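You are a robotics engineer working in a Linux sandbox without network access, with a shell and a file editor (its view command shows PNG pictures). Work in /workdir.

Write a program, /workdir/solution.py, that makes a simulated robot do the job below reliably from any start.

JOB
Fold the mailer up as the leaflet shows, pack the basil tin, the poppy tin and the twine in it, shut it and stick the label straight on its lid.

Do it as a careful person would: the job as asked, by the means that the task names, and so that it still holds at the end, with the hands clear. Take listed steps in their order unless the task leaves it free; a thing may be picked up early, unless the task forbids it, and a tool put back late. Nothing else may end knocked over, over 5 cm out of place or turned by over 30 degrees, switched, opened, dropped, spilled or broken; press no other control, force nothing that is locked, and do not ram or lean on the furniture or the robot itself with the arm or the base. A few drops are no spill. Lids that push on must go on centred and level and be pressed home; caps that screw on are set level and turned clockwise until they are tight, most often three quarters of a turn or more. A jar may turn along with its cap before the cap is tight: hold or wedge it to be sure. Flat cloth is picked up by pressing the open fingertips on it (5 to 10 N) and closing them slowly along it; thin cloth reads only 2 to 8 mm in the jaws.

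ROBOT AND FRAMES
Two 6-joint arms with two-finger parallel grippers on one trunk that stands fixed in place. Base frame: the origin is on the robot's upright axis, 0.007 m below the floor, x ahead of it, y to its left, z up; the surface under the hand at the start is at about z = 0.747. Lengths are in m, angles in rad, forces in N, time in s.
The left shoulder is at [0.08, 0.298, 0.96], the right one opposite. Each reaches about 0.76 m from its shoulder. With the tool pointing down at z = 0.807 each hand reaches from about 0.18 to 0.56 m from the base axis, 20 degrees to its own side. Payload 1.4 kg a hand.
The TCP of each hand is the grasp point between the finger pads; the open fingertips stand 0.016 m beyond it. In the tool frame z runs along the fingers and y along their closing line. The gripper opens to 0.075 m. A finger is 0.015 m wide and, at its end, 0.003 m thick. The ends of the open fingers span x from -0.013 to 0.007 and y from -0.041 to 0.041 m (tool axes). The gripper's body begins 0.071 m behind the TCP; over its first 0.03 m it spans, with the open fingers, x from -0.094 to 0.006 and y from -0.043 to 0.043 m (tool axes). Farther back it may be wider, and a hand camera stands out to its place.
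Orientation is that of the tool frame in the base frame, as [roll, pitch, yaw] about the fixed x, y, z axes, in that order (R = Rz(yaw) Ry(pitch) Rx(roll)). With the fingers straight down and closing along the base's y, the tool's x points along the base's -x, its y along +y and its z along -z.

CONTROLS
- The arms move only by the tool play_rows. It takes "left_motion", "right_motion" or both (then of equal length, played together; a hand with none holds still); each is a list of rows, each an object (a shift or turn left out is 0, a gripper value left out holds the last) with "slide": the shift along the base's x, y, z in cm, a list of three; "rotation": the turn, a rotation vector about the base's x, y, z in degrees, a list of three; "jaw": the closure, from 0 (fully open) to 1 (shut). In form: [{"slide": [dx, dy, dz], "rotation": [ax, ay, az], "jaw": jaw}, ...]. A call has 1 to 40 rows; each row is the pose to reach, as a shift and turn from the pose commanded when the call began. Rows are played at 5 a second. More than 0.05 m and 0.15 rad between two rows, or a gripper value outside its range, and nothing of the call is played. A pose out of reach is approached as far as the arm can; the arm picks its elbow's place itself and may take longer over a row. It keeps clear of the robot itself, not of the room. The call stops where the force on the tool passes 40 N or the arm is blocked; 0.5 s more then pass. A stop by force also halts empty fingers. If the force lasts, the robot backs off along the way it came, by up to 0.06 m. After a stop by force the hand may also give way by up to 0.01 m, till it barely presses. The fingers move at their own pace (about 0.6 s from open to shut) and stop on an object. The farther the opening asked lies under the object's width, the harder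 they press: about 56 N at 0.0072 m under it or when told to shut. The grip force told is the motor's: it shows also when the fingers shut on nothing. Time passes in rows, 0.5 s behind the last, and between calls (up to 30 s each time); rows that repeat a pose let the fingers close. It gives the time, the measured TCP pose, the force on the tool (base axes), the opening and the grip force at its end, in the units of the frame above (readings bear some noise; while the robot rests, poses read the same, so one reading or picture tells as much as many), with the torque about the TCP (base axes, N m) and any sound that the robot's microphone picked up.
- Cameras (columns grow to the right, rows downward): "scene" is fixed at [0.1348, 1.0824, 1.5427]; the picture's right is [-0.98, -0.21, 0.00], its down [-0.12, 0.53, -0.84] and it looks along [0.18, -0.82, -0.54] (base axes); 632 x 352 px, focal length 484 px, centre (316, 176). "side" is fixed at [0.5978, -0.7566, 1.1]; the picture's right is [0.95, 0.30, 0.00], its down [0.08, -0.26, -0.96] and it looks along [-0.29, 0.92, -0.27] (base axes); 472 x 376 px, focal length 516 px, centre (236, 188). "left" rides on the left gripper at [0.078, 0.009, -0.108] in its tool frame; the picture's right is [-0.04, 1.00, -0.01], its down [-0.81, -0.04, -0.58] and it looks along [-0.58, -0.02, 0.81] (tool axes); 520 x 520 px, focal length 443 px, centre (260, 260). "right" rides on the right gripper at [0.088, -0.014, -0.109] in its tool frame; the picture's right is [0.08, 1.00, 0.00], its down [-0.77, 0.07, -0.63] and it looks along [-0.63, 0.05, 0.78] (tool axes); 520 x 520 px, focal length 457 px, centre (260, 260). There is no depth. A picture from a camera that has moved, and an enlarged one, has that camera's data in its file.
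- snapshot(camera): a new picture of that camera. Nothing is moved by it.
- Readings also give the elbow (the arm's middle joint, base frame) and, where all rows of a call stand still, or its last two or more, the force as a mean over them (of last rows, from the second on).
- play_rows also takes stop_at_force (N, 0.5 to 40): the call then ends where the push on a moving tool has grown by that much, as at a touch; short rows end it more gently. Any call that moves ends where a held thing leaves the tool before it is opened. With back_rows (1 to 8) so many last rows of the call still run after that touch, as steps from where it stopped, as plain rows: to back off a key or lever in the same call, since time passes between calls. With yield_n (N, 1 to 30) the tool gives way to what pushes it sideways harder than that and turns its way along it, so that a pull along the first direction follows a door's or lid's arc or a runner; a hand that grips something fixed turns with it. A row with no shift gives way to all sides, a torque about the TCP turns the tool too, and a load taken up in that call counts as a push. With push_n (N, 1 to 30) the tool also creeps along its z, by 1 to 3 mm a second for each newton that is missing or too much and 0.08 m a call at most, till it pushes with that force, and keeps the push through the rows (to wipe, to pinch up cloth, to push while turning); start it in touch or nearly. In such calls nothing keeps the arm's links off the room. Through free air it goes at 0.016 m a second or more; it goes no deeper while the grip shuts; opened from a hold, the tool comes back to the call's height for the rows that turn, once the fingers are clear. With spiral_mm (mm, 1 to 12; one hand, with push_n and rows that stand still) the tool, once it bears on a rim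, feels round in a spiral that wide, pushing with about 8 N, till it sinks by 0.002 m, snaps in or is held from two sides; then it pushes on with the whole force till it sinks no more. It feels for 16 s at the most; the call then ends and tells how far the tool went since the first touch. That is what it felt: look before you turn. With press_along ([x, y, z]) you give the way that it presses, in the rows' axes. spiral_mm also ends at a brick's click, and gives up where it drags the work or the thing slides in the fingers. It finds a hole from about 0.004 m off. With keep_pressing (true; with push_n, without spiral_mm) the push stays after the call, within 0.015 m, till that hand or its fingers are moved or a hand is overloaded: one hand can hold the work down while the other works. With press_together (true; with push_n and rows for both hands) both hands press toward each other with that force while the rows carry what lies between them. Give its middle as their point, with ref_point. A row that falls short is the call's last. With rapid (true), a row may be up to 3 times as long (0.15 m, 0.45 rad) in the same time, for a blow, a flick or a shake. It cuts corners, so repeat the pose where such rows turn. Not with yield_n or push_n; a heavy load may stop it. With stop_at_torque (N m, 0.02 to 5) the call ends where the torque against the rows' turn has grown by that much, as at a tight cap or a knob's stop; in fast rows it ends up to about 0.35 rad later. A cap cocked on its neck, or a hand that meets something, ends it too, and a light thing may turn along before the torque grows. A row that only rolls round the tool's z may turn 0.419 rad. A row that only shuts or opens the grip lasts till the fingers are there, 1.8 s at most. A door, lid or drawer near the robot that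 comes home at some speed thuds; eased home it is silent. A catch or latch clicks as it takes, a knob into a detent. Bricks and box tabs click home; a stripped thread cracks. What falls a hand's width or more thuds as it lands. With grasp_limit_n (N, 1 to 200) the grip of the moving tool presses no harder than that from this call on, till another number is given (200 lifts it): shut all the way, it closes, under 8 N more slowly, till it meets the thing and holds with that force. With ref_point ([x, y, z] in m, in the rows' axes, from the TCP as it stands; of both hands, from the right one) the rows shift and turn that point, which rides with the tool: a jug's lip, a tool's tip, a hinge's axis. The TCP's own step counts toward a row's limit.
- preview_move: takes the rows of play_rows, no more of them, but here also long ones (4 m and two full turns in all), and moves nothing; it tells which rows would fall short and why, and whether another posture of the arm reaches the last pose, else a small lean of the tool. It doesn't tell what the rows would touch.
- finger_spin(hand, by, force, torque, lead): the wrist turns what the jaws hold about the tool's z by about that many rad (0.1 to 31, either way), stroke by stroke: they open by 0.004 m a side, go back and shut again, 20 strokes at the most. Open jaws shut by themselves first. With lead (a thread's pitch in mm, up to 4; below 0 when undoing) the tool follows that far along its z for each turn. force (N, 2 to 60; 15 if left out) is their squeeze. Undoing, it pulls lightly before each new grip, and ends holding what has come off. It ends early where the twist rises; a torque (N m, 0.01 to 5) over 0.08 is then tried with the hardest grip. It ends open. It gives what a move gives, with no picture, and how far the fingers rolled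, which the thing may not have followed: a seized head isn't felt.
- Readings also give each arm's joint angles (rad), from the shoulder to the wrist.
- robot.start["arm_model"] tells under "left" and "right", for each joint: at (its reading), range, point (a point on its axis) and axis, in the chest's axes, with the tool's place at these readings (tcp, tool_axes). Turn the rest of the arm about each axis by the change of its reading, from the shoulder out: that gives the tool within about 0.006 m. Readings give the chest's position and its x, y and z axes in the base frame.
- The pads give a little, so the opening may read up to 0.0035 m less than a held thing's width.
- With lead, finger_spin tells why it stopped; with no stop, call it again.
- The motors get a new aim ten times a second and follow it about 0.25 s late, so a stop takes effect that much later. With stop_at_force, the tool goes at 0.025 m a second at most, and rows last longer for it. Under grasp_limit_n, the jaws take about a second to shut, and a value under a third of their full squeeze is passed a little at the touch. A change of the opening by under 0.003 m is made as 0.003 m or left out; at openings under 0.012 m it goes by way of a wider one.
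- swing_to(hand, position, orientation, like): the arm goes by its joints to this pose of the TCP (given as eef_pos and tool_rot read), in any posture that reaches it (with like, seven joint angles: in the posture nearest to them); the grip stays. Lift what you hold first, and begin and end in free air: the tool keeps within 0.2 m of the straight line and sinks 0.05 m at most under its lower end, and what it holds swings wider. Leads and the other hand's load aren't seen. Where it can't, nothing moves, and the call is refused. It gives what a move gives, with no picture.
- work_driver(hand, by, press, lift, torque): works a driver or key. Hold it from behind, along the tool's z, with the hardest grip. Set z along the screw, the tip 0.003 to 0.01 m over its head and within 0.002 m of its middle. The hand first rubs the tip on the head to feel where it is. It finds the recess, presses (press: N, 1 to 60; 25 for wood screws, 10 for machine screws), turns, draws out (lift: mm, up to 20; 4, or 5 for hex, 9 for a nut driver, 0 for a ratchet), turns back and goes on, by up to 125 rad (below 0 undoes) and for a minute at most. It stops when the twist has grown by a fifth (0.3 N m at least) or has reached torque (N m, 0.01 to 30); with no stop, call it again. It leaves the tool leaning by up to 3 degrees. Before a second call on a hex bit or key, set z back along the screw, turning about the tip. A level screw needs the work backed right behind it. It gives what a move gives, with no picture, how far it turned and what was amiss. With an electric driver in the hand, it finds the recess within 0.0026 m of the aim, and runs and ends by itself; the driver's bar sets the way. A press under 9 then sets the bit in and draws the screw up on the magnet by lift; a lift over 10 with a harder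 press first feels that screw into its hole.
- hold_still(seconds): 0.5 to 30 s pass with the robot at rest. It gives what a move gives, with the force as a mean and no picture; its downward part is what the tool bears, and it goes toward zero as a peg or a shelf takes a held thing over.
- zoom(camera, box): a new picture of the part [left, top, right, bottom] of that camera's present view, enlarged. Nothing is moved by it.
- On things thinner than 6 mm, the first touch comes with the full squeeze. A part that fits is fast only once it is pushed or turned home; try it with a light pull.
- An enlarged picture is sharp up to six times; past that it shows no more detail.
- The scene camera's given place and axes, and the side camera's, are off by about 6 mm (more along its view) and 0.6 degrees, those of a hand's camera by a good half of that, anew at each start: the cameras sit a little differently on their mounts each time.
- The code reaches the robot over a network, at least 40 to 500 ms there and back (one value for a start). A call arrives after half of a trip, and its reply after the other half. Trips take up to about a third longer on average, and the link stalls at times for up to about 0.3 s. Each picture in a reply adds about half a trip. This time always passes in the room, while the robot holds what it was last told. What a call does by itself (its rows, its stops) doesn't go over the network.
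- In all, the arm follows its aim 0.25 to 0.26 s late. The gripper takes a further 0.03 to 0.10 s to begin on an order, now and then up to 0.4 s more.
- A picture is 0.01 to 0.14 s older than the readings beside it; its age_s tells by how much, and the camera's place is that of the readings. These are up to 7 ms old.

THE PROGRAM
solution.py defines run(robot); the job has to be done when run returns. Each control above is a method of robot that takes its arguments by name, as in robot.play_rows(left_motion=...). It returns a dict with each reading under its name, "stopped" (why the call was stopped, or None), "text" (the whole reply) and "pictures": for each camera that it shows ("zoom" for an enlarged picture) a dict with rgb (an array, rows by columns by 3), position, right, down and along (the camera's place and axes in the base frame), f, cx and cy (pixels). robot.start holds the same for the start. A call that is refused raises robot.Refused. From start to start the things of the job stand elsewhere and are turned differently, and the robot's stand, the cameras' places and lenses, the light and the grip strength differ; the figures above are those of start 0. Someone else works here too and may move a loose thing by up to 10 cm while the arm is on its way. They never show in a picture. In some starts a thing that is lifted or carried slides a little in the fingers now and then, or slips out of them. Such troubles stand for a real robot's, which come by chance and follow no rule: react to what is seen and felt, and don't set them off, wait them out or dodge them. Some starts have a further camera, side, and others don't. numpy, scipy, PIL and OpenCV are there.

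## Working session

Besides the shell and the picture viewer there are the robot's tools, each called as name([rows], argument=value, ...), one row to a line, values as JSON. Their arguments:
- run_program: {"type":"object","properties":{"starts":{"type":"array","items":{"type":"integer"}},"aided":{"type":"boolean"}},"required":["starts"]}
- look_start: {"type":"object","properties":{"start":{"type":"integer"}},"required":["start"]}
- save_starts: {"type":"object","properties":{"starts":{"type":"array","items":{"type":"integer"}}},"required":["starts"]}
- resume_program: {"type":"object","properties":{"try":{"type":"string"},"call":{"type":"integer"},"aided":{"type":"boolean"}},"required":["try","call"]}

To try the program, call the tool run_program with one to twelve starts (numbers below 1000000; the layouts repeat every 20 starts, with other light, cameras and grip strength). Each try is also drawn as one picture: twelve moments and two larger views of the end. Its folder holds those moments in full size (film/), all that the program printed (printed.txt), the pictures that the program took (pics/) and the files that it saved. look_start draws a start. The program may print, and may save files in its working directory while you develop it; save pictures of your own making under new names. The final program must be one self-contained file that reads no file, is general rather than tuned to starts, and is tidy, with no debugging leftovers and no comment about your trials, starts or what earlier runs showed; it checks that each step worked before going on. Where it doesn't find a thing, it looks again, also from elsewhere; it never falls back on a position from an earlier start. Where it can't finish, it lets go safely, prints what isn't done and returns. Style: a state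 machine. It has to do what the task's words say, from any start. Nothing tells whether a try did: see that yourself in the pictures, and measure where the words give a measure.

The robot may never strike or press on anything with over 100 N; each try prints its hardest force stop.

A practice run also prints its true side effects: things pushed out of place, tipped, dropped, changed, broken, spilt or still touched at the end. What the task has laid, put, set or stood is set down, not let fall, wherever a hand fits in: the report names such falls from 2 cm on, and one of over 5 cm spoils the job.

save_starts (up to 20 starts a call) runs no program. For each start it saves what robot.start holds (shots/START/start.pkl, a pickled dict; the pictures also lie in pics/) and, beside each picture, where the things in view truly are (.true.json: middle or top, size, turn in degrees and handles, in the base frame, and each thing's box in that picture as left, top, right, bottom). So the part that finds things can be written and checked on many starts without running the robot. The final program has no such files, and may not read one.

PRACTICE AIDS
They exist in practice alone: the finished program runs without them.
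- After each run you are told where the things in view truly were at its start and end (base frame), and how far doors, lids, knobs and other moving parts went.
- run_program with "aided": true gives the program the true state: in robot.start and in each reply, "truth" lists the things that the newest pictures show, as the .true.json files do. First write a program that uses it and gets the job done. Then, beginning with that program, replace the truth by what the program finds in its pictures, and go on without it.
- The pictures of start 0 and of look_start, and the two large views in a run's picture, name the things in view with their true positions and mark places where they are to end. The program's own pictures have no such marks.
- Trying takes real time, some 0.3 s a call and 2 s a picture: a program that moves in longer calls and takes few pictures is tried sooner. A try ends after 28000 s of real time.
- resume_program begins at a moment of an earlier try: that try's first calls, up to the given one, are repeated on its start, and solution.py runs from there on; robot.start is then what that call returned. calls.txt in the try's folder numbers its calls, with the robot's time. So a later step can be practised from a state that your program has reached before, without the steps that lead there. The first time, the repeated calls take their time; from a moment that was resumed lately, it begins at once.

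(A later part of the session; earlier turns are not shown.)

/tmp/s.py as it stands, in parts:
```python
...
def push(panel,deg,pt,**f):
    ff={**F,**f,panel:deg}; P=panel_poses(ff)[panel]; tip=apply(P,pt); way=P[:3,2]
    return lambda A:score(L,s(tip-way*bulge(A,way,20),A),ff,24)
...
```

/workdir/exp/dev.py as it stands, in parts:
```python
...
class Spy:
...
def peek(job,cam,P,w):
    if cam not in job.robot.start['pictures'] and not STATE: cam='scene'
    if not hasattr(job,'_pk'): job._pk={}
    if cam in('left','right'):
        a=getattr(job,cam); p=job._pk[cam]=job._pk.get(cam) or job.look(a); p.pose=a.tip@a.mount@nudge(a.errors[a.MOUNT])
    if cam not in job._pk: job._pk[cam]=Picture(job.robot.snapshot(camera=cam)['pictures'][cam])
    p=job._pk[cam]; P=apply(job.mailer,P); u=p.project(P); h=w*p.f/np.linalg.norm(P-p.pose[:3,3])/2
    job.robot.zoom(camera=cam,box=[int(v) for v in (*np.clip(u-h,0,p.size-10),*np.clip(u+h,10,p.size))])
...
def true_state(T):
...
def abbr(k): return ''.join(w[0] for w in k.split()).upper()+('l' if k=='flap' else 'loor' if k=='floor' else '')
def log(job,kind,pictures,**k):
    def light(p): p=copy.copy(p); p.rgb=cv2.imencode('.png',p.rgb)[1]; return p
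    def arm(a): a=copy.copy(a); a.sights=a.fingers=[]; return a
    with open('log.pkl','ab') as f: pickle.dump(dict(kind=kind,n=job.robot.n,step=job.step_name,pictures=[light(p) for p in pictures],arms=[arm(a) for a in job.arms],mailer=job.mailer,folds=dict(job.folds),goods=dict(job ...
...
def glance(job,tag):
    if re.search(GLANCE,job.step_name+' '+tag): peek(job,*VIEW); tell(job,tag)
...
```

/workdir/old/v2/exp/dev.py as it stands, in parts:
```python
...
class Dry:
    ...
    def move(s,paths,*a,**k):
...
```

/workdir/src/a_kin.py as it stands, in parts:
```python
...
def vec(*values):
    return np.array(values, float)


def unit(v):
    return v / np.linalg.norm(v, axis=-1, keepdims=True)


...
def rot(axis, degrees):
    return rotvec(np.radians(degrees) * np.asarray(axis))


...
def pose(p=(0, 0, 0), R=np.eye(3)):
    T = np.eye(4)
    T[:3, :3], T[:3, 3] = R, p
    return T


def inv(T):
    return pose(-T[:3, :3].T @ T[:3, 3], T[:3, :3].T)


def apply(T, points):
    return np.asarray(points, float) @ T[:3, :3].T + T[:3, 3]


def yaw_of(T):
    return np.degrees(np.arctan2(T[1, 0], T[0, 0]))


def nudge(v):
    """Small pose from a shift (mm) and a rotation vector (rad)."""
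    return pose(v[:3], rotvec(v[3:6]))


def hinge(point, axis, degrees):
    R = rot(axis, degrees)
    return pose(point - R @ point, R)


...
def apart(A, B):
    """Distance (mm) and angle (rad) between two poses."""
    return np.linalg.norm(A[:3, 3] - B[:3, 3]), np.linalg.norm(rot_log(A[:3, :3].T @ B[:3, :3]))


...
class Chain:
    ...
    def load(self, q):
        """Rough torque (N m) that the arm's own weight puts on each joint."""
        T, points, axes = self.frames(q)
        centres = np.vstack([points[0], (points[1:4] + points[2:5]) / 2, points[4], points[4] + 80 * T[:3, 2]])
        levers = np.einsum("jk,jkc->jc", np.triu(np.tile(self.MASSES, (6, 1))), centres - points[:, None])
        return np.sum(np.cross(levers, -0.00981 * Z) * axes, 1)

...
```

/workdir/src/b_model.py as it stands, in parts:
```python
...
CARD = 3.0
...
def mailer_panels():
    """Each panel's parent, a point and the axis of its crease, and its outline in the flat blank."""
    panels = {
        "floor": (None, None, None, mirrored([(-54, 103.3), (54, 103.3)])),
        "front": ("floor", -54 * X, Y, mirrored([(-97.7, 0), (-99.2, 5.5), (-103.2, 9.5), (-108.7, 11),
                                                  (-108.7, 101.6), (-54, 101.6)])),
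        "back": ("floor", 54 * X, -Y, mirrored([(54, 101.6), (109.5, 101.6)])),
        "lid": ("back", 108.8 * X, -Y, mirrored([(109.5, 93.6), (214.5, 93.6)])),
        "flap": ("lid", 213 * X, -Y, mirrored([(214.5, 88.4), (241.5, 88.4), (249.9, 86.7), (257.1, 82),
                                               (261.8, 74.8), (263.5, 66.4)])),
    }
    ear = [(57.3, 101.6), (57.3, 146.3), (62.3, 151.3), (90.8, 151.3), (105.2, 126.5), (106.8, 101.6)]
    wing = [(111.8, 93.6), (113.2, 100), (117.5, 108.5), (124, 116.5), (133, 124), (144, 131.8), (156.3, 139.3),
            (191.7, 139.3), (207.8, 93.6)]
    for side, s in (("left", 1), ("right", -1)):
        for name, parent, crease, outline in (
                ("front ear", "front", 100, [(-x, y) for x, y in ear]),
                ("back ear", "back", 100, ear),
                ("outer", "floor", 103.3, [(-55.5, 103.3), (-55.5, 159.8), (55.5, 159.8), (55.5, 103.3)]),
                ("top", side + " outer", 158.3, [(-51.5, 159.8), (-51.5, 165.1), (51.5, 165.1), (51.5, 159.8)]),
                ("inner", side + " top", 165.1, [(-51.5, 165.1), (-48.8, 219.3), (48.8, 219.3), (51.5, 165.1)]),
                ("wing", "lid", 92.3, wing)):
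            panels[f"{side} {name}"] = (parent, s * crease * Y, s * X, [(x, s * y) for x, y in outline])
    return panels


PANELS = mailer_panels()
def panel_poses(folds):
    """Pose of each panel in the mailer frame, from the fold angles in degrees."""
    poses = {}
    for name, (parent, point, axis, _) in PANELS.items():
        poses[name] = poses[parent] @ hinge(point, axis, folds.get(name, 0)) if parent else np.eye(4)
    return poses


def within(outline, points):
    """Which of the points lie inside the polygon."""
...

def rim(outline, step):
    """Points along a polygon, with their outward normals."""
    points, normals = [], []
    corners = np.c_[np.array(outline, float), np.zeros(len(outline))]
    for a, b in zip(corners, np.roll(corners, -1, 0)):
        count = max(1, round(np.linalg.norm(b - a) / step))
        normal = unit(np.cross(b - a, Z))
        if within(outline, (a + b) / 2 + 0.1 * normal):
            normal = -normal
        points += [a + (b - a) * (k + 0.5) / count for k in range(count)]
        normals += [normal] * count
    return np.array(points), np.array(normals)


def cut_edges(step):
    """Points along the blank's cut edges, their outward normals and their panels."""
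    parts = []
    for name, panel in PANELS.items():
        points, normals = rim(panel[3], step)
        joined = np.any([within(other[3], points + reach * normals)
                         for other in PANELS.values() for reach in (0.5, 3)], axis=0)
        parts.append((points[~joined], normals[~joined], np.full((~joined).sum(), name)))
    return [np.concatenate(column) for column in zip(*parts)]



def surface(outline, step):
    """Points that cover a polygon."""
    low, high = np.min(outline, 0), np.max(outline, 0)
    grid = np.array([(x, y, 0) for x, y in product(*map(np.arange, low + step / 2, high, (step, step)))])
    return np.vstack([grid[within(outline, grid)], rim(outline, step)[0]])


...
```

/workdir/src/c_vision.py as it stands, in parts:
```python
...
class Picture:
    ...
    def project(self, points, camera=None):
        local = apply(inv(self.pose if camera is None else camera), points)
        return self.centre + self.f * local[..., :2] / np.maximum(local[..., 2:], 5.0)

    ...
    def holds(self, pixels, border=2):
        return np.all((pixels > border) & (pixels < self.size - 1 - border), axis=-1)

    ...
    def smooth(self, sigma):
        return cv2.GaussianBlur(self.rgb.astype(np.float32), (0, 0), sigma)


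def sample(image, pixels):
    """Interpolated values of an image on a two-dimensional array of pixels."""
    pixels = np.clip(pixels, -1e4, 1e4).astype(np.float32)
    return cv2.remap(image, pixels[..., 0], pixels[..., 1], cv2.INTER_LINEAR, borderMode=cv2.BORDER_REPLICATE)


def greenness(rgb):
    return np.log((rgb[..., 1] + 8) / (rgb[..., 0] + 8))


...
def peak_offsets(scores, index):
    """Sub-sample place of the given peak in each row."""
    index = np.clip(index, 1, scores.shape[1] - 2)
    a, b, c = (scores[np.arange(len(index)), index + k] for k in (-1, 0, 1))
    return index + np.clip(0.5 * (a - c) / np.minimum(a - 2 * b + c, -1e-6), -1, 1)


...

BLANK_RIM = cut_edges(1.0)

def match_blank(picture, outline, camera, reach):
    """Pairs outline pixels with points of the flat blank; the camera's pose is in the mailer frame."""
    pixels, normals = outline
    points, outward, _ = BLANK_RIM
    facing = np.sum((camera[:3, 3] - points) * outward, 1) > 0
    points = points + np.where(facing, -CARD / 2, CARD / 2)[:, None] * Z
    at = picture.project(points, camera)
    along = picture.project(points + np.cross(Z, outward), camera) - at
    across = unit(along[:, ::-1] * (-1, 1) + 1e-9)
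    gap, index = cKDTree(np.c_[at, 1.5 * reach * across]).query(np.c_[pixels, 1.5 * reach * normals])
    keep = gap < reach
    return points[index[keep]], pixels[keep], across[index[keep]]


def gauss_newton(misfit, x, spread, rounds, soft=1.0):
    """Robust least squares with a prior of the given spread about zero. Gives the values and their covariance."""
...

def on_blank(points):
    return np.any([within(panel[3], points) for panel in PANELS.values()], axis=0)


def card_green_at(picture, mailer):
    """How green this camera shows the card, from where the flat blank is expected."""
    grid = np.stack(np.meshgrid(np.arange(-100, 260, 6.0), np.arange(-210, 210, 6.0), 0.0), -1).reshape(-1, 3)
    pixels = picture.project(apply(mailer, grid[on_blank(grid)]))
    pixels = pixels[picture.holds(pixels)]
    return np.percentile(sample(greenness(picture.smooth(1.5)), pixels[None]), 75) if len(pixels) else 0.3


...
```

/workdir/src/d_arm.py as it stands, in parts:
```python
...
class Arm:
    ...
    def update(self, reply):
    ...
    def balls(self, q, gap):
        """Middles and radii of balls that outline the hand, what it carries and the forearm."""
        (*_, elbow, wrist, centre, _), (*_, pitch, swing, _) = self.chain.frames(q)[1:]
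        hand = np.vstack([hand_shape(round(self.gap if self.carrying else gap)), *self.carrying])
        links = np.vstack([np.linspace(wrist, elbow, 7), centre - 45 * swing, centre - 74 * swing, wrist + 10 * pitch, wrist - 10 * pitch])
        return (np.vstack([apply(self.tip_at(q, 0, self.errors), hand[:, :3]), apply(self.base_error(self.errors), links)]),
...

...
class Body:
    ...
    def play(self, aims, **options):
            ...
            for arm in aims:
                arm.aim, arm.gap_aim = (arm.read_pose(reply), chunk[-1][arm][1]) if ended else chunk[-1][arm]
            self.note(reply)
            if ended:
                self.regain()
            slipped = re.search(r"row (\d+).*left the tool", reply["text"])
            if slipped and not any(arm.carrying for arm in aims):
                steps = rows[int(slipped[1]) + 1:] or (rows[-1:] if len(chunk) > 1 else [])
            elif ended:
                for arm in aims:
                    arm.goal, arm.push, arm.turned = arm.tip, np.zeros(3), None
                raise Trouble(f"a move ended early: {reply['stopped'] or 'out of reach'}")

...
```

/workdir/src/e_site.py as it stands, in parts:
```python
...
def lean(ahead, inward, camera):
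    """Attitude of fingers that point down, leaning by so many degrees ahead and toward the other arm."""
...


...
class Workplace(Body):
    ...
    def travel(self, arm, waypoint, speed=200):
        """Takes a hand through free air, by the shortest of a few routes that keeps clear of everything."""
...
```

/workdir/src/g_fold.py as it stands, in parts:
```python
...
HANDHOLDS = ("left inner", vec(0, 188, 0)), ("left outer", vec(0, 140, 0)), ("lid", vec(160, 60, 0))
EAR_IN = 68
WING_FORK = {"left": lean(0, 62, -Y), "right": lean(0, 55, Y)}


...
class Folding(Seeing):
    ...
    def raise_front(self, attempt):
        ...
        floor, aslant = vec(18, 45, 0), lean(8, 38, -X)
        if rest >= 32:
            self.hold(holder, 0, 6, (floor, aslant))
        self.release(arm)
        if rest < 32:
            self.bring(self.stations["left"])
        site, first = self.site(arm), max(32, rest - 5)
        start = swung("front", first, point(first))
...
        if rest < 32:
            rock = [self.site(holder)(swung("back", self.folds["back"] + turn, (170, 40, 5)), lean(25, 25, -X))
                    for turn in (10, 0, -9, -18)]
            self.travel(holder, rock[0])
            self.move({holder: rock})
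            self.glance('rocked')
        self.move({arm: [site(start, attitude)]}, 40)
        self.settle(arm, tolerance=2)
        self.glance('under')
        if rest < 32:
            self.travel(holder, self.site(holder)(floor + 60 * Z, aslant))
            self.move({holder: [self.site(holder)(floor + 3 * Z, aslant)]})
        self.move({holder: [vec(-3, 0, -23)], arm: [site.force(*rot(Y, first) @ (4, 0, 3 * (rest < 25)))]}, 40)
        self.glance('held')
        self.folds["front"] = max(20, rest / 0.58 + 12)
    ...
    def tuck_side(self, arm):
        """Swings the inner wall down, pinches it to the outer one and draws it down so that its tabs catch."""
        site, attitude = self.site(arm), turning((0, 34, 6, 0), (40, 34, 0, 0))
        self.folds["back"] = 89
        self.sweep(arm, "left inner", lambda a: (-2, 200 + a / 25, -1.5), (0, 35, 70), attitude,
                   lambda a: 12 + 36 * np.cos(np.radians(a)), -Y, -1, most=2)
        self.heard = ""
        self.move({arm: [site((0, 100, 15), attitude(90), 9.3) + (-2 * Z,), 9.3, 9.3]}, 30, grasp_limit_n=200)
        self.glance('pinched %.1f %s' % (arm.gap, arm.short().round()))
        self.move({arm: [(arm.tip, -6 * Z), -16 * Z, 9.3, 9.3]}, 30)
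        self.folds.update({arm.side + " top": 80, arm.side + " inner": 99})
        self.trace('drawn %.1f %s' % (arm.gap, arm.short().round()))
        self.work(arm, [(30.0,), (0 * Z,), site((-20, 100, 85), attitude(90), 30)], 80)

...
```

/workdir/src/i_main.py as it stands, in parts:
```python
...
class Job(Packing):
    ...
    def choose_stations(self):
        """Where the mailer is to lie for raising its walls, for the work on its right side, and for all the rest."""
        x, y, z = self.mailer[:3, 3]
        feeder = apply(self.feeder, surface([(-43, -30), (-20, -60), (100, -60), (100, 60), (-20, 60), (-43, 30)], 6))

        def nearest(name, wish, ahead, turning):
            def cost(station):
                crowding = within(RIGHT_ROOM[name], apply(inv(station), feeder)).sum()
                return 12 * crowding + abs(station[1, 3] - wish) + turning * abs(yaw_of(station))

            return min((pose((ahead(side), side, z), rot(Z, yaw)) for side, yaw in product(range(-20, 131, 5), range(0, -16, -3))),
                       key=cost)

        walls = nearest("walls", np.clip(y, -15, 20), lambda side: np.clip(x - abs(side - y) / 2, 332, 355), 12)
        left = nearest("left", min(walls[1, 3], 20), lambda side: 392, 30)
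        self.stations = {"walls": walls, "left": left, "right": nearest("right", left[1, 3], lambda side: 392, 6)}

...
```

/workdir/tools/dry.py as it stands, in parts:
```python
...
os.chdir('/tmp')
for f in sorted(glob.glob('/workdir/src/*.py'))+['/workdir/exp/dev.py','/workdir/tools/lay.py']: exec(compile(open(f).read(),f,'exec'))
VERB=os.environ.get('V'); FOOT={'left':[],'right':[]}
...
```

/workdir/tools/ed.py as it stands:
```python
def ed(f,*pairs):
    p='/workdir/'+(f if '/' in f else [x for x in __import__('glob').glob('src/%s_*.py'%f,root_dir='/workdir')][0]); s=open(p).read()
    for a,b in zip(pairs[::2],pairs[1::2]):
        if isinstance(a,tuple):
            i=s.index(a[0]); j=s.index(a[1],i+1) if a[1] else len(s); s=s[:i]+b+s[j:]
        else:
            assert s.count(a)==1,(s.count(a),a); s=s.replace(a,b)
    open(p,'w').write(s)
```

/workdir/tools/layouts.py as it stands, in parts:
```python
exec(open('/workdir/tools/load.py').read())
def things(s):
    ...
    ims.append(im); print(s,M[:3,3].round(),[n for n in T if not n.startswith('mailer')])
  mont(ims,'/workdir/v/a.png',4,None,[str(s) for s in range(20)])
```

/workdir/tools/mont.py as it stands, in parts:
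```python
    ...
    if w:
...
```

```bash
cd /workdir && python3 - <<'E'
exec(open('tools/ed.py').read())
ed('g','''        self.travel(arm, site(start + vec(-22, 0, 20), attitude))
        self.move({arm: [site(start - 22 * X, attitude)]})
''','''        self.travel(arm, site(start + vec(-20, 0, 20), lean(27, 8, Y)))
        self.move({arm: [site(start - 20 * X, lean(27, 8, Y))]})
''',"""            self.glance('rocked')
""","""            self.mailer = self.mailer @ pose(ROCKING_DRIFT)
            site = self.site(arm)
""","EAR_IN = 68\n","EAR_IN = 68\nROCKING_DRIFT = vec(5, -2, 0)\n","-16 * Z, 9.3","-11 * Z, 9.3")
ed('i','lambda side: 392, 30)','lambda side: 400, 30)','lambda side: 392, 6)','lambda side: 396, 6)')
ed('d',"            elif ended:\n","            elif reply[\"stopped\"] or ended and max(apart(arm.read, chunk[-1][arm][0])[0] for arm in aims if not arm.push.any() or [0]) > 30:\n")
ed('d','''            elif reply["stopped"] or ended and max(apart(arm.read, chunk[-1][arm][0])[0] for arm in aims if not arm.push.any() or [0]) > 30:''',
'''            elif reply["stopped"] or ended and any(apart(arm.read, chunk[-1][arm][0])[0] > 35 and not arm.push.any() for arm in aims):''')
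E
cat > tools/logs.py <<'E'
exec(open('/workdir/tools/load.py').read()); exec(open('/workdir/exp/dev.py').read())
def logs(r,kind=None):
    f=open(f'/workdir/runs/{r}/log.pkl','rb')
    while 1:
        try: e=pickle.load(f)
        except EOFError: return
        if kind in(None,e['kind']):
            for p in e['pictures']: p.rgb=cv2.imdecode(p.rgb,1)
            e['run']=r; yield e
def sheet(images,cols,w,path='/workdir/v/a.png',tags=None):
    ims=[cv2.resize(i,(w,int(i.shape[0]*w/i.shape[1])),interpolation=cv2.INTER_AREA) for i in images]; h=max(i.shape[0] for i in ims)
    out=np.zeros((-(-len(ims)//cols)*h,cols*w,3),np.uint8)
    for k,i in enumerate(ims):
        i=np.ascontiguousarray(i if i.ndim==3 else np.dstack([i]*3))
        if tags: cv2.putText(i,str(tags[k]),(2,12),0,.4,(255,255,0))
        out[k//cols*h:k//cols*h+i.shape[0],k%cols*w:k%cols*w+w]=i
    cv2.imwrite(path,out[...,::-1])
E
python3 - <<'E'
exec(open('/workdir/tools/logs.py').read())
L=list(logs('072_start4','measure')); print([(e['step'],e['n']) for e in L])
L=[e for e in L if e['n'] in(148,183,206,222,256,292,319,342,365,463,487,506)]
sheet([p.rgb for e in L for p in e['pictures'][:2]],6,280,tags=[f"{e['step']} {e['n']}" for e in L for p in 'lr'])
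E
```

```text
[('SQUARE', 68), ('SQUARE', 78), ('SQUARE', 117), ('LIFT', 132), ('LIFT', 148), ('FRONT', 158), ('FRONT', 183), ('FRONT', 206), ('BACK', 222), ('RIGHT_EARS', 232), ('RIGHT_EARS', 256), ('LEFT_EARS', 280), ('LEFT_SIDE', 292), ('LEFT_SIDE', 319), ('LEFT_SIDE', 329), ('RIGHT_SIDE', 342), ('RIGHT_SIDE', 365), ('RIGHT_SIDE', 376), ('RIGHT_SIDE', 382), ('BASIL', 410), ('POPPY', 437), ('TWINE', 463), ('WING', 473), ('WING', 487), ('SHUT', 495), ('SHUT', 506), ('SHUT', 549), ('LABEL', 597)]
```

View /workdir/v/a.png

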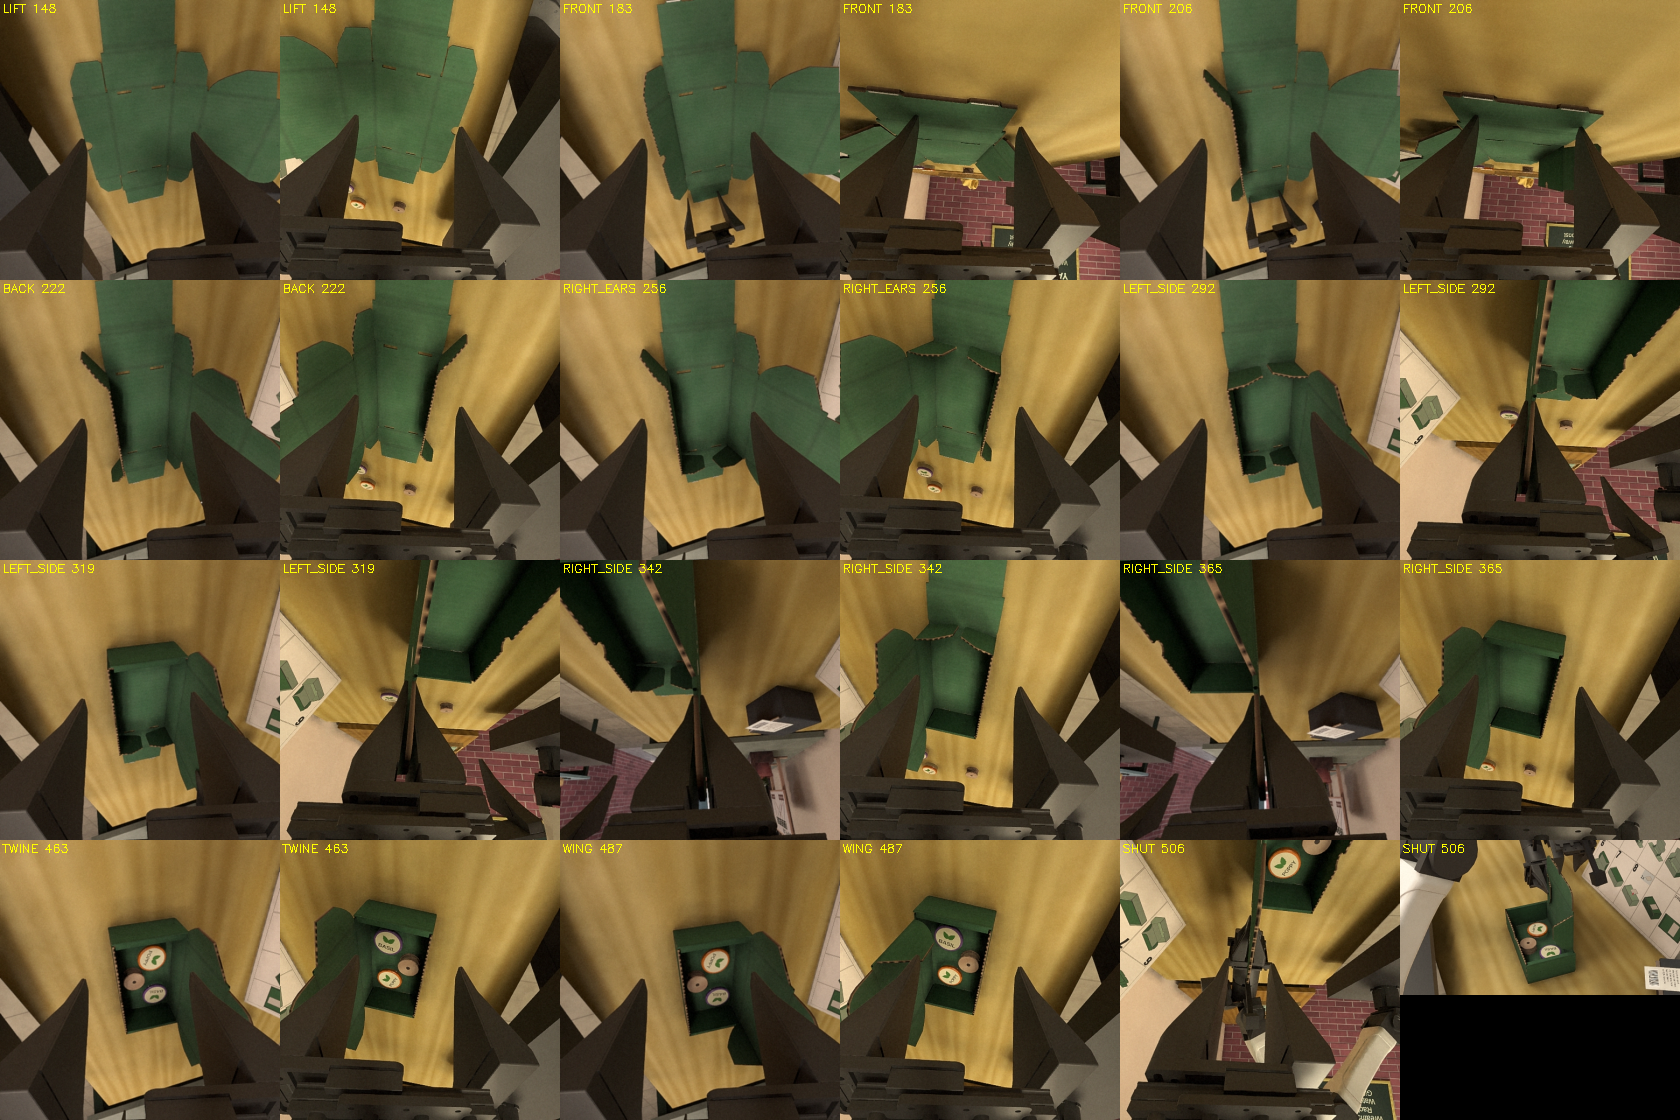

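```bash
cd /workdir && python3 - <<'E'
exec(open('tools/ed.py').read())
ed('b','"floor": (None, None, None,','"floor": (None, 54 * X, Y,',
"poses[name] = poses[parent] @ hinge(point, axis, folds.get(name, 0)) if parent else np.eye(4)",
"poses[name] = poses.get(parent, np.eye(4)) @ hinge(point, axis, folds.get(name, 0))",
'from the fold angles in degrees."""','from the fold angles in degrees; the floor\'s is its tipping back."""',
('def cut_edges','def surface'),'''def panel_rims(step):
    """Points along all the panels' rims: with their outward normals, their panels' numbers and whether the card is cut there."""
    parts = []
    for number, panel in enumerate(PANELS.values()):
        points, normals = rim(panel[3], step)
        joined = on_blank(points + 0.5 * normals) | on_blank(points + 3 * normals)
        parts.append((points, normals, np.full(len(points), number), ~joined))
    return [np.concatenate(column) for column in zip(*parts)]


''','def rim(','''def on_blank(points):
    return np.any([within(panel[3], points) for panel in PANELS.values()], axis=0)


def rim(''')
ed('c',('def on_blank','def card_green_at'),'','BLANK_RIM = cut_edges(1.0)','''FINE_RIMS = panel_rims(1.0)
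BLANK_RIM = [column[FINE_RIMS[3]] for column in FINE_RIMS[:2]]''','points, outward, _ = BLANK_RIM','points, outward = BLANK_RIM')
E
cat > src/cc_shape.py <<'E'
# ------------------------------------------------ the folded mailer in view

OUTLINES = [np.c_[panel[3], np.zeros(len(panel[3]))] for panel in PANELS.values()]
RIM_POINTS, RIM_NORMALS, RIM_PANELS, RIM_CUT = panel_rims(5.0)
BLANK_CORNER = vec(-112, -222)
PANEL_MAP = sum((number + 1) * within(panel[3], np.indices((380, 445)).transpose(1, 2, 0) + BLANK_CORNER + 0.43)
                for number, panel in enumerate(PANELS.values())) - 1


def panel_frames(mailer, folds):
    return mailer @ np.array(list(panel_poses(folds).values()))


def carry(frames, points, weight=1):
    """Each point, or with no weight each direction, by its own frame."""
    return np.einsum("nij,nj->ni", frames[:, :3, :3], points) + weight * frames[:, :3, 3]


def fill(mask, pixels):
    cv2.fillPoly(mask, [np.round(8 * np.clip(pixels, -4000, 4000)).astype(np.int32)], 1, shift=3)


def disc(radius):
    return cv2.getStructuringElement(cv2.MORPH_ELLIPSE, (2 * radius + 1,) * 2)


def arm_mask(picture, arms):
    """Where the arms may show in a picture."""
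    mask = np.zeros(picture.rgb.shape[:2], np.uint8)
    for arm in arms:
        middles, radii = arm.balls(arm.q, arm.gap)
        pixels, depths = picture.project(middles), apply(inv(picture.pose), middles)[:, 2]
        across = apply(inv(arm.tip), middles)[:, 1]
        for finger in (radii == 0) & (depths > 20) & (across > 0), (radii == 0) & (depths > 20) & (across < 0):
            if finger.sum() > 2:
                fill(mask, cv2.convexHull(pixels[finger].astype(np.float32))[:, 0])
        for k in np.flatnonzero((radii > 0) & (depths > radii + 15) & picture.holds(pixels, -300)):
            cv2.circle(mask, pixels[k].astype(int).tolist(), int(1.15 * picture.f * radii[k] / depths[k]), 1, -1)
    return cv2.dilate(mask, disc(6))


class CardView:
    """What a picture shows of the card: its green faces, and its brown cut edges as thin lines across them."""

    def __init__(self, picture, arms):
        self.picture, self.eye, self.free = picture, picture.pose[:3, 3], 1 - arm_mask(picture, arms).astype(np.float32)
        green = (greenness(picture.smooth(0.9)) - picture.card_green + 0.19).astype(np.float32)
        self.green = np.clip(green, -0.25, 0.4)
        self.faces = np.clip(green / 0.1, -self.free, 1)
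        lines = cv2.morphologyEx(self.green, cv2.MORPH_BLACKHAT, disc(5))
        self.lines = (np.clip(cv2.GaussianBlur(lines, (0, 0), 1.2) / 0.2, 0, 1) - 0.3) * self.free

    def near_faces(self, frames):
        """For each panel, the way from its middle plane to the face that the camera sees."""
        return CARD / 2 * np.sign(np.sum((self.eye - frames[:, :3, 3]) * frames[:, :3, 2], 1, keepdims=True)) * Z

    def silhouette(self, frames):
        mask = np.zeros(self.green.shape, np.uint8)
        for frame, outline, face in zip(frames, OUTLINES, self.near_faces(frames)):
            fill(mask, self.picture.project(apply(frame, outline + face)))
        return mask

    def in_sight(self, frames, points):
        local = (np.vstack([self.eye, points]) - frames[:, None, :3, 3]) @ frames[:, :3, :3]
        eye, local = local[:, :1], local[:, 1:]
        panel, index = np.nonzero(local[..., 2] * np.sign(eye[..., 2]) < -1)
        a, b = eye[panel, 0], local[panel, index]
        cells = (a + (b - a) * a[:, 2:] / (a - b)[:, 2:])[:, :2] - BLANK_CORNER
        behind = PANEL_MAP[tuple(np.clip(cells, 0, vec(*PANEL_MAP.shape) - 1).astype(int).T)] == panel
        return np.bincount(index[behind], minlength=len(points)) == 0

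    def rims(self, frames, points):
        """The rims' pixels, their outward normals and lengths there, how wide their cut faces show, and which are in view."""
        own, normals = frames[RIM_PANELS], RIM_NORMALS
        places = carry(own, points)
        pixels = self.picture.project(places)
        along, out, thick = (self.picture.project(places + carry(own, way, 0)) - pixels
                             for way in (np.cross(Z, normals), normals, CARD * Z + 0 * normals))
        across = unit(along[:, ::-1] * (-1, 1) + 1e-9)
        across *= np.where(np.sum(across * out, 1, keepdims=True) < 0, -1, 1)
        facing = RIM_CUT & (np.sum((self.eye - places) * carry(own, normals, 0), 1) > 0)
        seen = self.picture.holds(pixels, 4) & self.in_sight(frames, places)
        return pixels, across, 5 * np.linalg.norm(along, axis=1), facing * np.abs(np.sum(thick * across, 1)), seen

    def score(self, frames):
        """How many pixels bear a shape out, less those that speak against it."""
        pixels, _, lengths, widths, seen = self.rims(frames, RIM_POINTS)
        lines = np.sum(sample(self.lines, pixels[None])[0] * lengths * np.minimum(widths, 3) * seen)
        return self.faces.sum(where=self.silhouette(frames).view(bool)) + 2 * lines

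    def matches(self, frames, reach):
        """Rim points at which the green should end, with the pixels where it does; and how many were looked for."""
        points = RIM_POINTS + self.near_faces(frames)[RIM_PANELS]
        pixels, across, lengths, widths, seen = self.rims(frames, points)
        outermost = sample(self.silhouette(frames), (pixels + 4 * across)[None])[0] == 0
        wanted = seen & (outermost | (widths > 2)) & (sample(self.free, pixels[None])[0] == 1) & (lengths > 2)
        steps = np.arange(-reach, reach + 1.0)
        probes = pixels[:, None] + steps[:, None] * across[:, None]
        drop = -np.gradient(sample(self.green, probes), axis=1) * sample(self.free, probes)
        best = np.argmax(np.sqrt(drop.clip(0)) * (1 - 0.6 * (steps / reach) ** 2), axis=1)
        found = pixels + across * (peak_offsets(drop, best) - reach)[:, None]
        keep = wanted & (drop[np.arange(len(best)), best] > 0.035)
        return RIM_PANELS[keep], points[keep], found[keep], across[keep] * np.where(RIM_CUT[keep], 1, 0.5)[:, None], wanted.sum()


def refine_shape(views, mailer, folds, loose, reaches):
    """Fits the mailer's place and folds to the edges near where they are expected; each camera may be a little off."""
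    def shape(v):
        return mailer @ pose((*v[:2], 0), rot(Z, v[2])), dict(zip(folds, np.add(list(folds.values()), v[3:20])))

    def misfit(v):
        frames = panel_frames(*shape(v))
        return np.concatenate([
            np.sum((view.picture.project(carry(frames[panels], points) + shift) - found) * across, 1)
            for view, (panels, points, found, across, _), shift in zip(views, matches, v[20:].reshape(-1, 3))]) / (1.5 + reach / 3)

    spread = np.r_[30, 30, 10, [0.2] + [8 if name in loose else 2.5 for name in folds][1:], [1.2] * 3 * len(views)]
    x = 0 * spread
    for reach in reaches:
        frames = panel_frames(*shape(x))
        matches = [view.matches(pose(shift) @ frames, reach) for view, shift in zip(views, x[20:].reshape(-1, 3))]
        x, _ = gauss_newton(misfit, x, spread, 2, 0.6)
    shifts = [pose(shift) for shift in x[20:].reshape(-1, 3)]
    return *shape(x), shifts, np.sum(np.abs(misfit(x)) < 0.8) / max(60, sum(match[-1] for match in matches))


def fit_shape(views, mailer, folds, loose):
    """The place and folds that agree best with the views, their score, and the share of the edges that were found."""
    def score(mailer, folds):
        frames = panel_frames(mailer, folds)
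        return sum(view.score(shift @ frames) for view, shift in zip(views, shifts))

    shifts = [np.eye(4)] * len(views)
    for step in 16, 8, 4:
        moves = [pose(s * step * way) for s, way in product((1, -1), (X, Y))] + [pose(R=rot(Z, s * step / 2.5)) for s in (1, -1)]
        for _ in range(10):
            before, mailer = mailer, max([mailer] + [mailer @ move for move in moves], key=lambda T: score(T, folds))
            if mailer is before:
                break
    for reaches in (12, 6), (8, 5):
        for name in loose:
            angles = (0, folds["back"]) if name == "floor" else range(-48 if "ear" in name else 0, 115, 4)
            best = max([folds[name], *angles], key=lambda a: score(mailer, {**folds, name: a}) - min(80, 4 * abs(a - folds[name])))
            folds = {**folds, name: best}
        mailer, folds, shifts, share = refine_shape(views, mailer, folds, loose, reaches)
    return mailer, folds, score(mailer, folds), share


E
cat > tools/mtest.py <<'E'
exec(open('/workdir/tools/logs.py').read())
def draw(v,M,f,c=(255,0,255)):
    im=v.picture.rgb.copy(); im[v.free==0]//=2; fr=panel_frames(M,f); px,_,_,w,seen=v.rims(fr,RIM_POINTS+v.near_faces(fr)[RIM_PANELS])
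    for p in px[seen]: cv2.circle(im,tuple((p*8).astype(int).tolist()),7,c,-1,cv2.LINE_AA,3)
    return im
if __name__=='__main__':
  ims=[];tags=[]
  for r in sys.argv[1:]:
    r,*only=r.split(':'); prev=dict.fromkeys(PANELS,0.)
    for e in logs(r,'measure'):
        M,f=true_state(e['truth']); loose=[n for n in PANELS if e['folds'][n]!=prev[n]]; g=dict(e['folds']); prev={**e['folds'],**f}
        if only and str(e['n']) not in only: continue
        if 'front' in loose: loose+=['left front ear','right front ear']; g.update({n:-35 for n in loose[-2:]})
        t=time.time(); V=[CardView(p,e['arms']) for p in e['pictures'][:-1]]
        m,ff,sc,share=fit_shape(V,e['mailer'],g,loose); t=time.time()-t
        d=inv(e['tie']@M)@m if M is not None else np.eye(4)
        print(e['step'][:7],e['n'],'%.2f'%share,'%.1f %.1f %.1f'%(*d[:2,3],yaw_of(d)),' '.join(f'{abbr(k)}={ff[k]:.0f}/{v:.0f}' for k,v in f.items() if abs(ff[k]-v)>(3 if k in('front','back') else 5)),'%.0fs'%t if t>4 else '')
        if only: ims+=[draw(v,m,ff) for v in V]
  if ims: sheet(ims,min(4,len(ims)),420)
E
OMP_NUM_THREADS=1 python3 tools/mtest.py 072_start4
```

```text
SQUARE 68 0.93 1.4 0.0 0.2  
SQUARE 78 0.93 1.4 0.3 0.1  
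SQUARE 117 0.98 0.9 1.6 0.1  
LIFT 132 0.97 1.0 1.4 0.1  
LIFT 148 0.95 0.9 1.9 0.0 RFE=-6/0 RBE=-6/0 
FRONT 158 0.92 0.7 2.2 0.1 RFE=-6/0 RBE=-6/0 
FRONT 183 0.75 -1.4 6.8 -0.4 RFE=-6/0 
FRONT 206 0.69 -0.3 6.7 -0.3 RBE=-6/0 
BACK 222 0.85 1.8 1.4 0.2  
RIGHT_E 232 0.77 2.3 1.5 0.3  
RIGHT_E 256 0.78 0.7 4.1 0.0 RFE=66/79 RBE=70/80 
LEFT_EA 280 0.70 0.9 6.8 0.0  
LEFT_SI 292 0.89 0.1 7.5 0.1  
LEFT_SI 319 0.86 0.5 7.2 0.3 LT=93/76 LFE=81/89 LO=100/90 
LEFT_SI 329 0.78 4.8 -0.3 -0.2 LT=76/82 LBE=80/89 
RIGHT_S 342 0.93 0.0 -1.7 -0.2  
RIGHT_S 365 0.88 -2.0 -2.6 -0.3  
RIGHT_S 376 0.85 -1.8 0.1 -0.9  
RIGHT_S 382 0.72 5.0 1.3 0.2 RFE=79/90 RO=96/90 
BASIL 410 0.80 4.4 2.6 -0.0 RO=95/90 
POPPY 437 0.81 4.9 0.6 0.0  
TWINE 463 0.79 5.8 1.1 -0.1 RO=95/90 F=93/89 
WING 473 0.84 0.7 -0.8 -0.8  
WING 487 0.75 7.1 1.2 0.3  
SHUT 495 0.79 2.0 7.0 0.6 RBE=80/90 
SHUT 506 0.96 -1.0 -8.0 0.7 LW=28/172 
SHUT 549 0.81 2.2 -3.7 0.5 RO=98/90 LW=54/100 
LABEL 597 0.79 3.3 1.6 0.0 RO=95/90 
```

```bash
cd /workdir && OMP_NUM_THREADS=1 python3 tools/mtest.py 072_start4:280:292:487:549
```

```text
LEFT_EA 280 0.70 0.9 6.8 0.0  
LEFT_SI 292 0.89 0.1 7.5 0.1  
WING 487 0.75 7.1 1.2 0.3  
SHUT 549 0.81 2.2 -3.7 0.5 RO=98/90 LW=54/100 
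```

View /workdir/v/a.png

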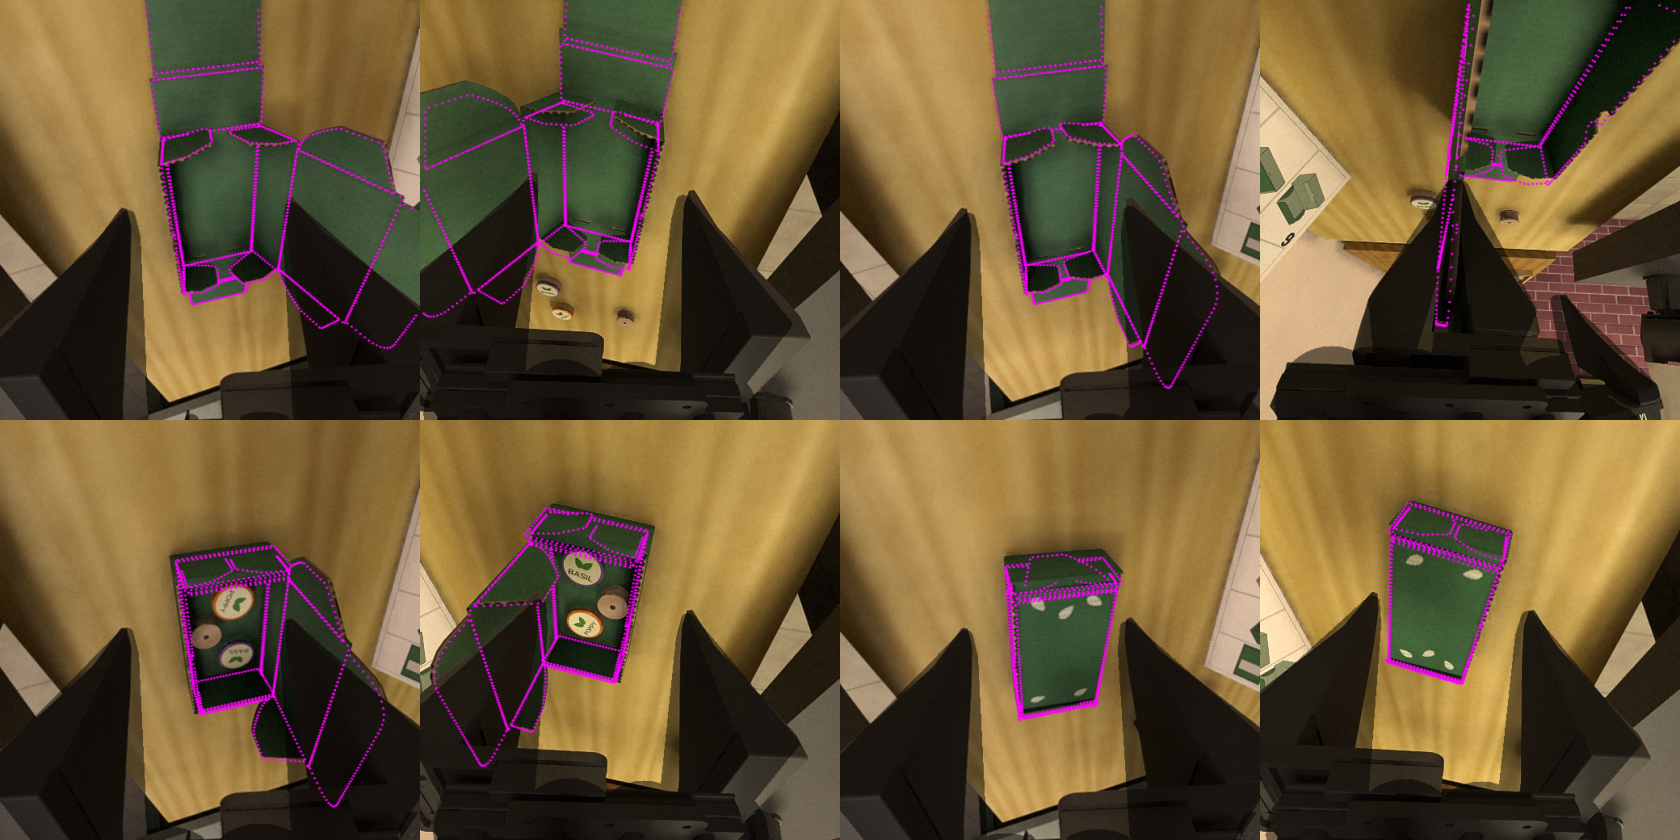

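```bash
cd /workdir && cat > tools/camerr.py <<'E'
exec(open('/workdir/tools/logs.py').read())
np.set_printoptions(precision=1)
def camerr(p,arms,fr):
    v=CardView(p,arms); P0=p.pose.copy(); x=np.zeros(6)
    for reach in(20,12,6,4):
        p.pose=P0@nudge(x); v.eye=p.pose[:3,3]; k,pts,found,ac,n=v.matches(fr,reach); W=carry(fr[k],pts)
        x,C=gauss_newton(lambda y:np.sum((p.project(W,P0@nudge(y))-found)*ac,1)/(.5+reach/4),x,np.repeat([6,.03],3),3,.7)
    p.pose=P0; return x,C
if __name__=='__main__':
  r,side=sys.argv[1:3]; i='lr'.index(side)
  for e in logs(r,'measure'):
    M,f=true_state(e['truth']); a=e['arms'][i]
    if M is None or len(e['pictures'])<3 or a.push.any(): continue
    fr=panel_frames(e['tie']@M,{**e['folds'],**f}); p=e['pictures'][i]; x,_=camerr(p,e['arms'],fr); c=fr[0][:3,3]
    print(e['n'],apply(p.pose@inv(p.pose@nudge(x)),c)-c,x[:3],np.degrees(x[3:]),(a.lag*1000).round().astype(int),np.round(a.q,2).tolist())
E
python3 tools/camerr.py 072_start4 l; python3 tools/camerr.py 072_start4 r
```

```text
68 [1.  0.6 0.8] [-0.2  1.3  0.9] [ 0.2 -0.1 -0.5] [ -8 -19 -22  25 -11 -15] [-0.76, -0.16, 2.14, 0.88, -0.02, 0.87]
78 [1.1 0.9 1.3] [-0.5  1.5  1.4] [ 0.2 -0.1 -0.5] [ -9 -12 -26  24 -13 -19] [-0.76, -0.17, 2.14, 0.88, -0.02, 0.87]
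117 [ 0.3  6.4 -2.8] [0.2 1.1 1.9] [-0.9  0.1 -0.2] [ -9  10  19 -23  10  18] [-0.71, -0.16, 2.13, 0.89, 0.01, 0.92]
132 [ 0.   6.3 -2.7] [-0.   0.2  1.9] [-1.   0.2 -0.3] [-10 -20  18  25 -15  17] [-0.71, -0.17, 2.14, 0.88, -0.0, 0.92]
148 [ 0.2  7.1 -2.2] [2.7 0.3 2.7] [-1.  -0.3 -0.8] [-11 -15  11 -19 -16  11] [-0.71, -0.18, 2.14, 0.88, -0.0, 0.93]
158 [ 0.1  8.  -3. ] [-1.4 -0.8  2.7] [-1.3  0.4 -0.1] [ -9 -18 -24  24 -14 -18] [-0.61, 0.01, 1.97, 0.86, 0.02, 1.01]
183 [-0.1  8.2 -3.4] [-2.  -0.4  2.7] [-1.3  0.5 -0.2] [-11 -28 -17  29 -20  28] [-0.61, -0.01, 1.99, 0.85, 0.02, 0.97]
206 [ 1.9  6.5 -4.7] [-0.1 -0.2  0. ] [-1.3 -0.1  0.1] [ -9 -24 -22  28 -20  30] [-0.63, 0.01, 1.97, 0.86, 0.0, 0.91]
222 [ 2.2  6.4 -4.4] [2. 1. 0.] [-1.  -0.5 -0.2] [ -9 -24  17 -22 -13  16] [-0.63, 0.01, 1.97, 0.87, -0.0, 0.92]
232 [ 2.   6.7 -4.7] [1.5 0.8 0.2] [-1.1 -0.3  0. ] [ -9 -22 -24  25 -15 -15] [-0.61, 0.01, 1.97, 0.86, 0.02, 1.0]
256 [ 0.1  6.6 -4.2] [-2.8  0.7  1. ] [-1.   0.6  0.2] [-13 -17 -28  26 -20 -18] [-0.6, 0.03, 1.96, 0.86, 0.03, 1.01]
280 [ 0.7  8.1 -4.4] [0.3 3.  1.6] [-0.9  0.1 -0. ] [ -8 -20 -23  24 -13 -17] [-0.6, 0.03, 1.95, 0.86, 0.02, 1.01]
292 [ 1.4  8.1 -4.4] [0.8 3.7 1.5] [-0.8 -0.1 -0. ] [ -8 -22 -25  24 -29 -29] [-0.6, 0.03, 1.95, 0.86, 0.04, 1.02]
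319 [-0.   7.6 -2.7] [-2.4 -0.6  2.8] [-1.2  0.5  0.5] [ 10 -24 -24  34  20  40] [-0.6, 0.03, 1.95, 0.85, 0.03, 0.99]
329 [ 7.7  4.3 -7.1] [-11.    7.6  -3.3] [-0.2  0.8 -0.2] [ -9 -21 -21  35 -18  13] [-0.6, 0.03, 1.95, 0.85, 0.03, 1.04]
382 [ 5.6  5.4 -5.5] [ 5.2  3.  -1.9] [-0.8 -1.4 -0.8] [ -8  17  13 -21 -14 -14] [-0.6, 0.07, 1.91, 0.87, 0.02, 1.01]
410 [ 2.5  6.2 -4.1] [3.  1.  0.3] [-1.  -0.6 -0.2] [  8 -25  17 -22  12 -16] [-0.61, 0.07, 1.91, 0.87, 0.03, 0.99]
437 [ 6.6  4.6 -5. ] [ 6.6  3.9 -2.4] [-0.6 -1.7 -1.3] [ 10 -22  15 -23  13 -19] [-0.64, 0.06, 1.92, 0.87, 0.01, 0.93]
463 [ 6.5  4.4 -5.4] [ 5.9  3.6 -2.7] [-0.6 -1.6 -1.2] [  8 -17  13 -19  12 -16] [-0.63, 0.05, 1.93, 0.86, 0.02, 0.96]
487 [ 7.8  4.9 -4. ] [ 4.2  3.5 -1.7] [-0.6 -1.6 -0.9] [ -9  17  20 -28 -16 -16] [-0.63, 0.02, 1.96, 0.87, 0.01, 0.97]
495 [ 6.5  6.  -4.3] [ 5.1  3.  -0.8] [-0.8 -1.5 -0.8] [ 12  17 -25 -22  17  18] [-0.62, 0.04, 1.95, 0.87, 0.02, 0.98]
549 [ 2.1  7.  -2.1] [ 9.9 -3.5  2.6] [-1.6 -1.7 -0.1] [ -9 -20  13  19 -19  28] [-0.62, 0.03, 1.94, 0.86, 0.01, 0.96]
597 [ 3.1  6.3 -4.5] [4.6 1.  0.1] [-1.1 -0.9 -0.4] [  9 -25  18 -23 -12  17] [-0.61, 0.06, 1.92, 0.87, 0.03, 1.05]
68 [-0.3 -0.2 -1.2] [ 1.  -0.3 -0.7] [-0.2 -0.3  1.4] [ 16 -16 -17  30  28  27] [0.75, -0.1, 2.07, 0.91, 0.03, -0.82]
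78 [ 0.1 -0.1 -1.2] [ 0.9 -0.2 -0.8] [-0.3 -0.3  1.4] [ 12 -17 -21  38  29  25] [0.76, -0.1, 2.07, 0.91, 0.03, -0.82]
117 [ 0.4 -3.8 -1.3] [-1.4  1.1  1.3] [-0.4  0.1  0.7] [ 11 -27  20 -27  27  27] [0.78, -0.06, 2.04, 0.94, 0.04, -0.78]
132 [ 0.6 -3.7 -1.1] [-1.7  1.2  1.4] [-0.4  0.2  0.7] [  8 -23  17  28  19  15] [0.78, -0.06, 2.04, 0.92, 0.05, -0.77]
148 [ 0.5 -4.5 -1.1] [-2.   0.7  1.9] [-0.5  0.2  0.7] [ 12 -18 -21  24  16 -11] [0.78, -0.07, 2.04, 0.92, 0.05, -0.78]
158 [ 0.4 -5.8 -1.6] [-0.3  0.6  2.5] [-0.7 -0.1  0.4] [  8 -23 -21  31  33  24] [0.63, 0.08, 1.9, 0.9, -0.01, -0.95]
222 [ 2.1 -3.4 -3.1] [-3.3  0.7 -0.5] [-0.7  0.5  0.7] [ 10 -20 -21  35  33  22] [0.59, 0.11, 1.87, 0.9, -0.03, -1.04]
232 [ 1.6 -3.5 -2.5] [-1.5  0.7 -0.1] [-0.6  0.3  0.5] [  5 -24 -18  28  30  20] [0.63, 0.08, 1.9, 0.91, -0.01, -0.95]
256 [ 1.3 -5.5 -2.6] [-3.8  2.9  1.3] [-0.5  0.5  0.8] [  8 -17 -29  46  33  27] [0.61, 0.09, 1.89, 0.89, -0.01, -0.97]
280 [ 0.8 -6.  -2.1] [-2.2  3.   2.3] [-0.5  0.2  0.6] [ 12 -28 -13  36  29  16] [0.61, 0.1, 1.88, 0.9, -0.01, -0.96]
329 [ 3.5 -4.6 -0.2] [11.1 -2.4  3.5] [-0.7 -1.1 -1.7] [  7  15  17 -29  13   7] [0.62, 0.08, 1.91, 0.93, 0.02, -0.91]
342 [ 2.3 -5.2 -0.5] [-4.5  1.2  2.3] [-0.6  0.8  0.6] [  7  18  13 -27 -14 -25] [0.63, 0.08, 1.9, 0.92, -0.0, -0.93]
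365 [ 0.4 -5.3 -1. ] [-0.6 -1.7  2.4] [-0.9 -0.  -0. ] [-11 -26 -19  34 -20 -36] [0.63, 0.08, 1.9, 0.9, 0.0, -0.93]
376 [ 3.5 -5.3  1.6] [-5.6 -9.1  2.2] [-1.8  1.4 -0.8] [ 10  15  16 -31 -12 -20] [0.62, 0.09, 1.9, 0.93, -0.0, -0.94]
382 [ 4.2 -3.6 -2.7] [-6.7  1.8 -0.9] [-0.7  1.3  1.3] [ -8  13 -17 -23 -16 -19] [0.58, 0.12, 1.87, 0.92, -0.01, -0.99]
410 [ 5.7 -2.6 -2.3] [-8.2  2.2 -1.5] [-0.5  1.7  1.5] [  9  17  16 -30 -13 -21] [0.57, 0.11, 1.87, 0.93, -0.02, -1.0]
437 [ 3.2 -3.9 -1.5] [-6.4 -0.6  0.4] [-0.8  1.2  1. ] [  7  15  15 -27 -12 -26] [0.56, 0.11, 1.88, 0.93, -0.03, -1.05]
463 [ 4.1 -3.3 -1.5] [-7.   0.4 -0.2] [-0.7  1.4  1.2] [ 11  17  15 -26 -10 -22] [0.57, 0.1, 1.88, 0.93, -0.02, -1.02]
473 [ 5.7 -2.2 -2.8] [-5.5  2.7 -1.9] [-0.4  1.4  1.2] [  5  18  17 -30 -16 -18] [0.63, 0.08, 1.9, 0.93, 0.0, -0.94]
487 [ 6.3 -2.6 -2.5] [-2.5  2.5 -1.3] [-0.5  1.   0.8] [ 10 -25  20  20  37  25] [0.61, 0.08, 1.9, 0.92, -0.02, -0.98]
549 [ 0.8 -6.7  0.2] [-0.4 -1.2  4.1] [-0.9 -0.1  0.6] [  9 -22 -17  20  14 -13] [0.59, 0.09, 1.88, 0.92, -0.0, -1.0]
597 [ 1.3 -5.   0.5] [-6.  -1.   2.6] [-0.8  0.9  1. ] [  7  14  17 -28 -14 -24] [0.62, 0.06, 1.92, 0.93, 0.01, -0.9]
```

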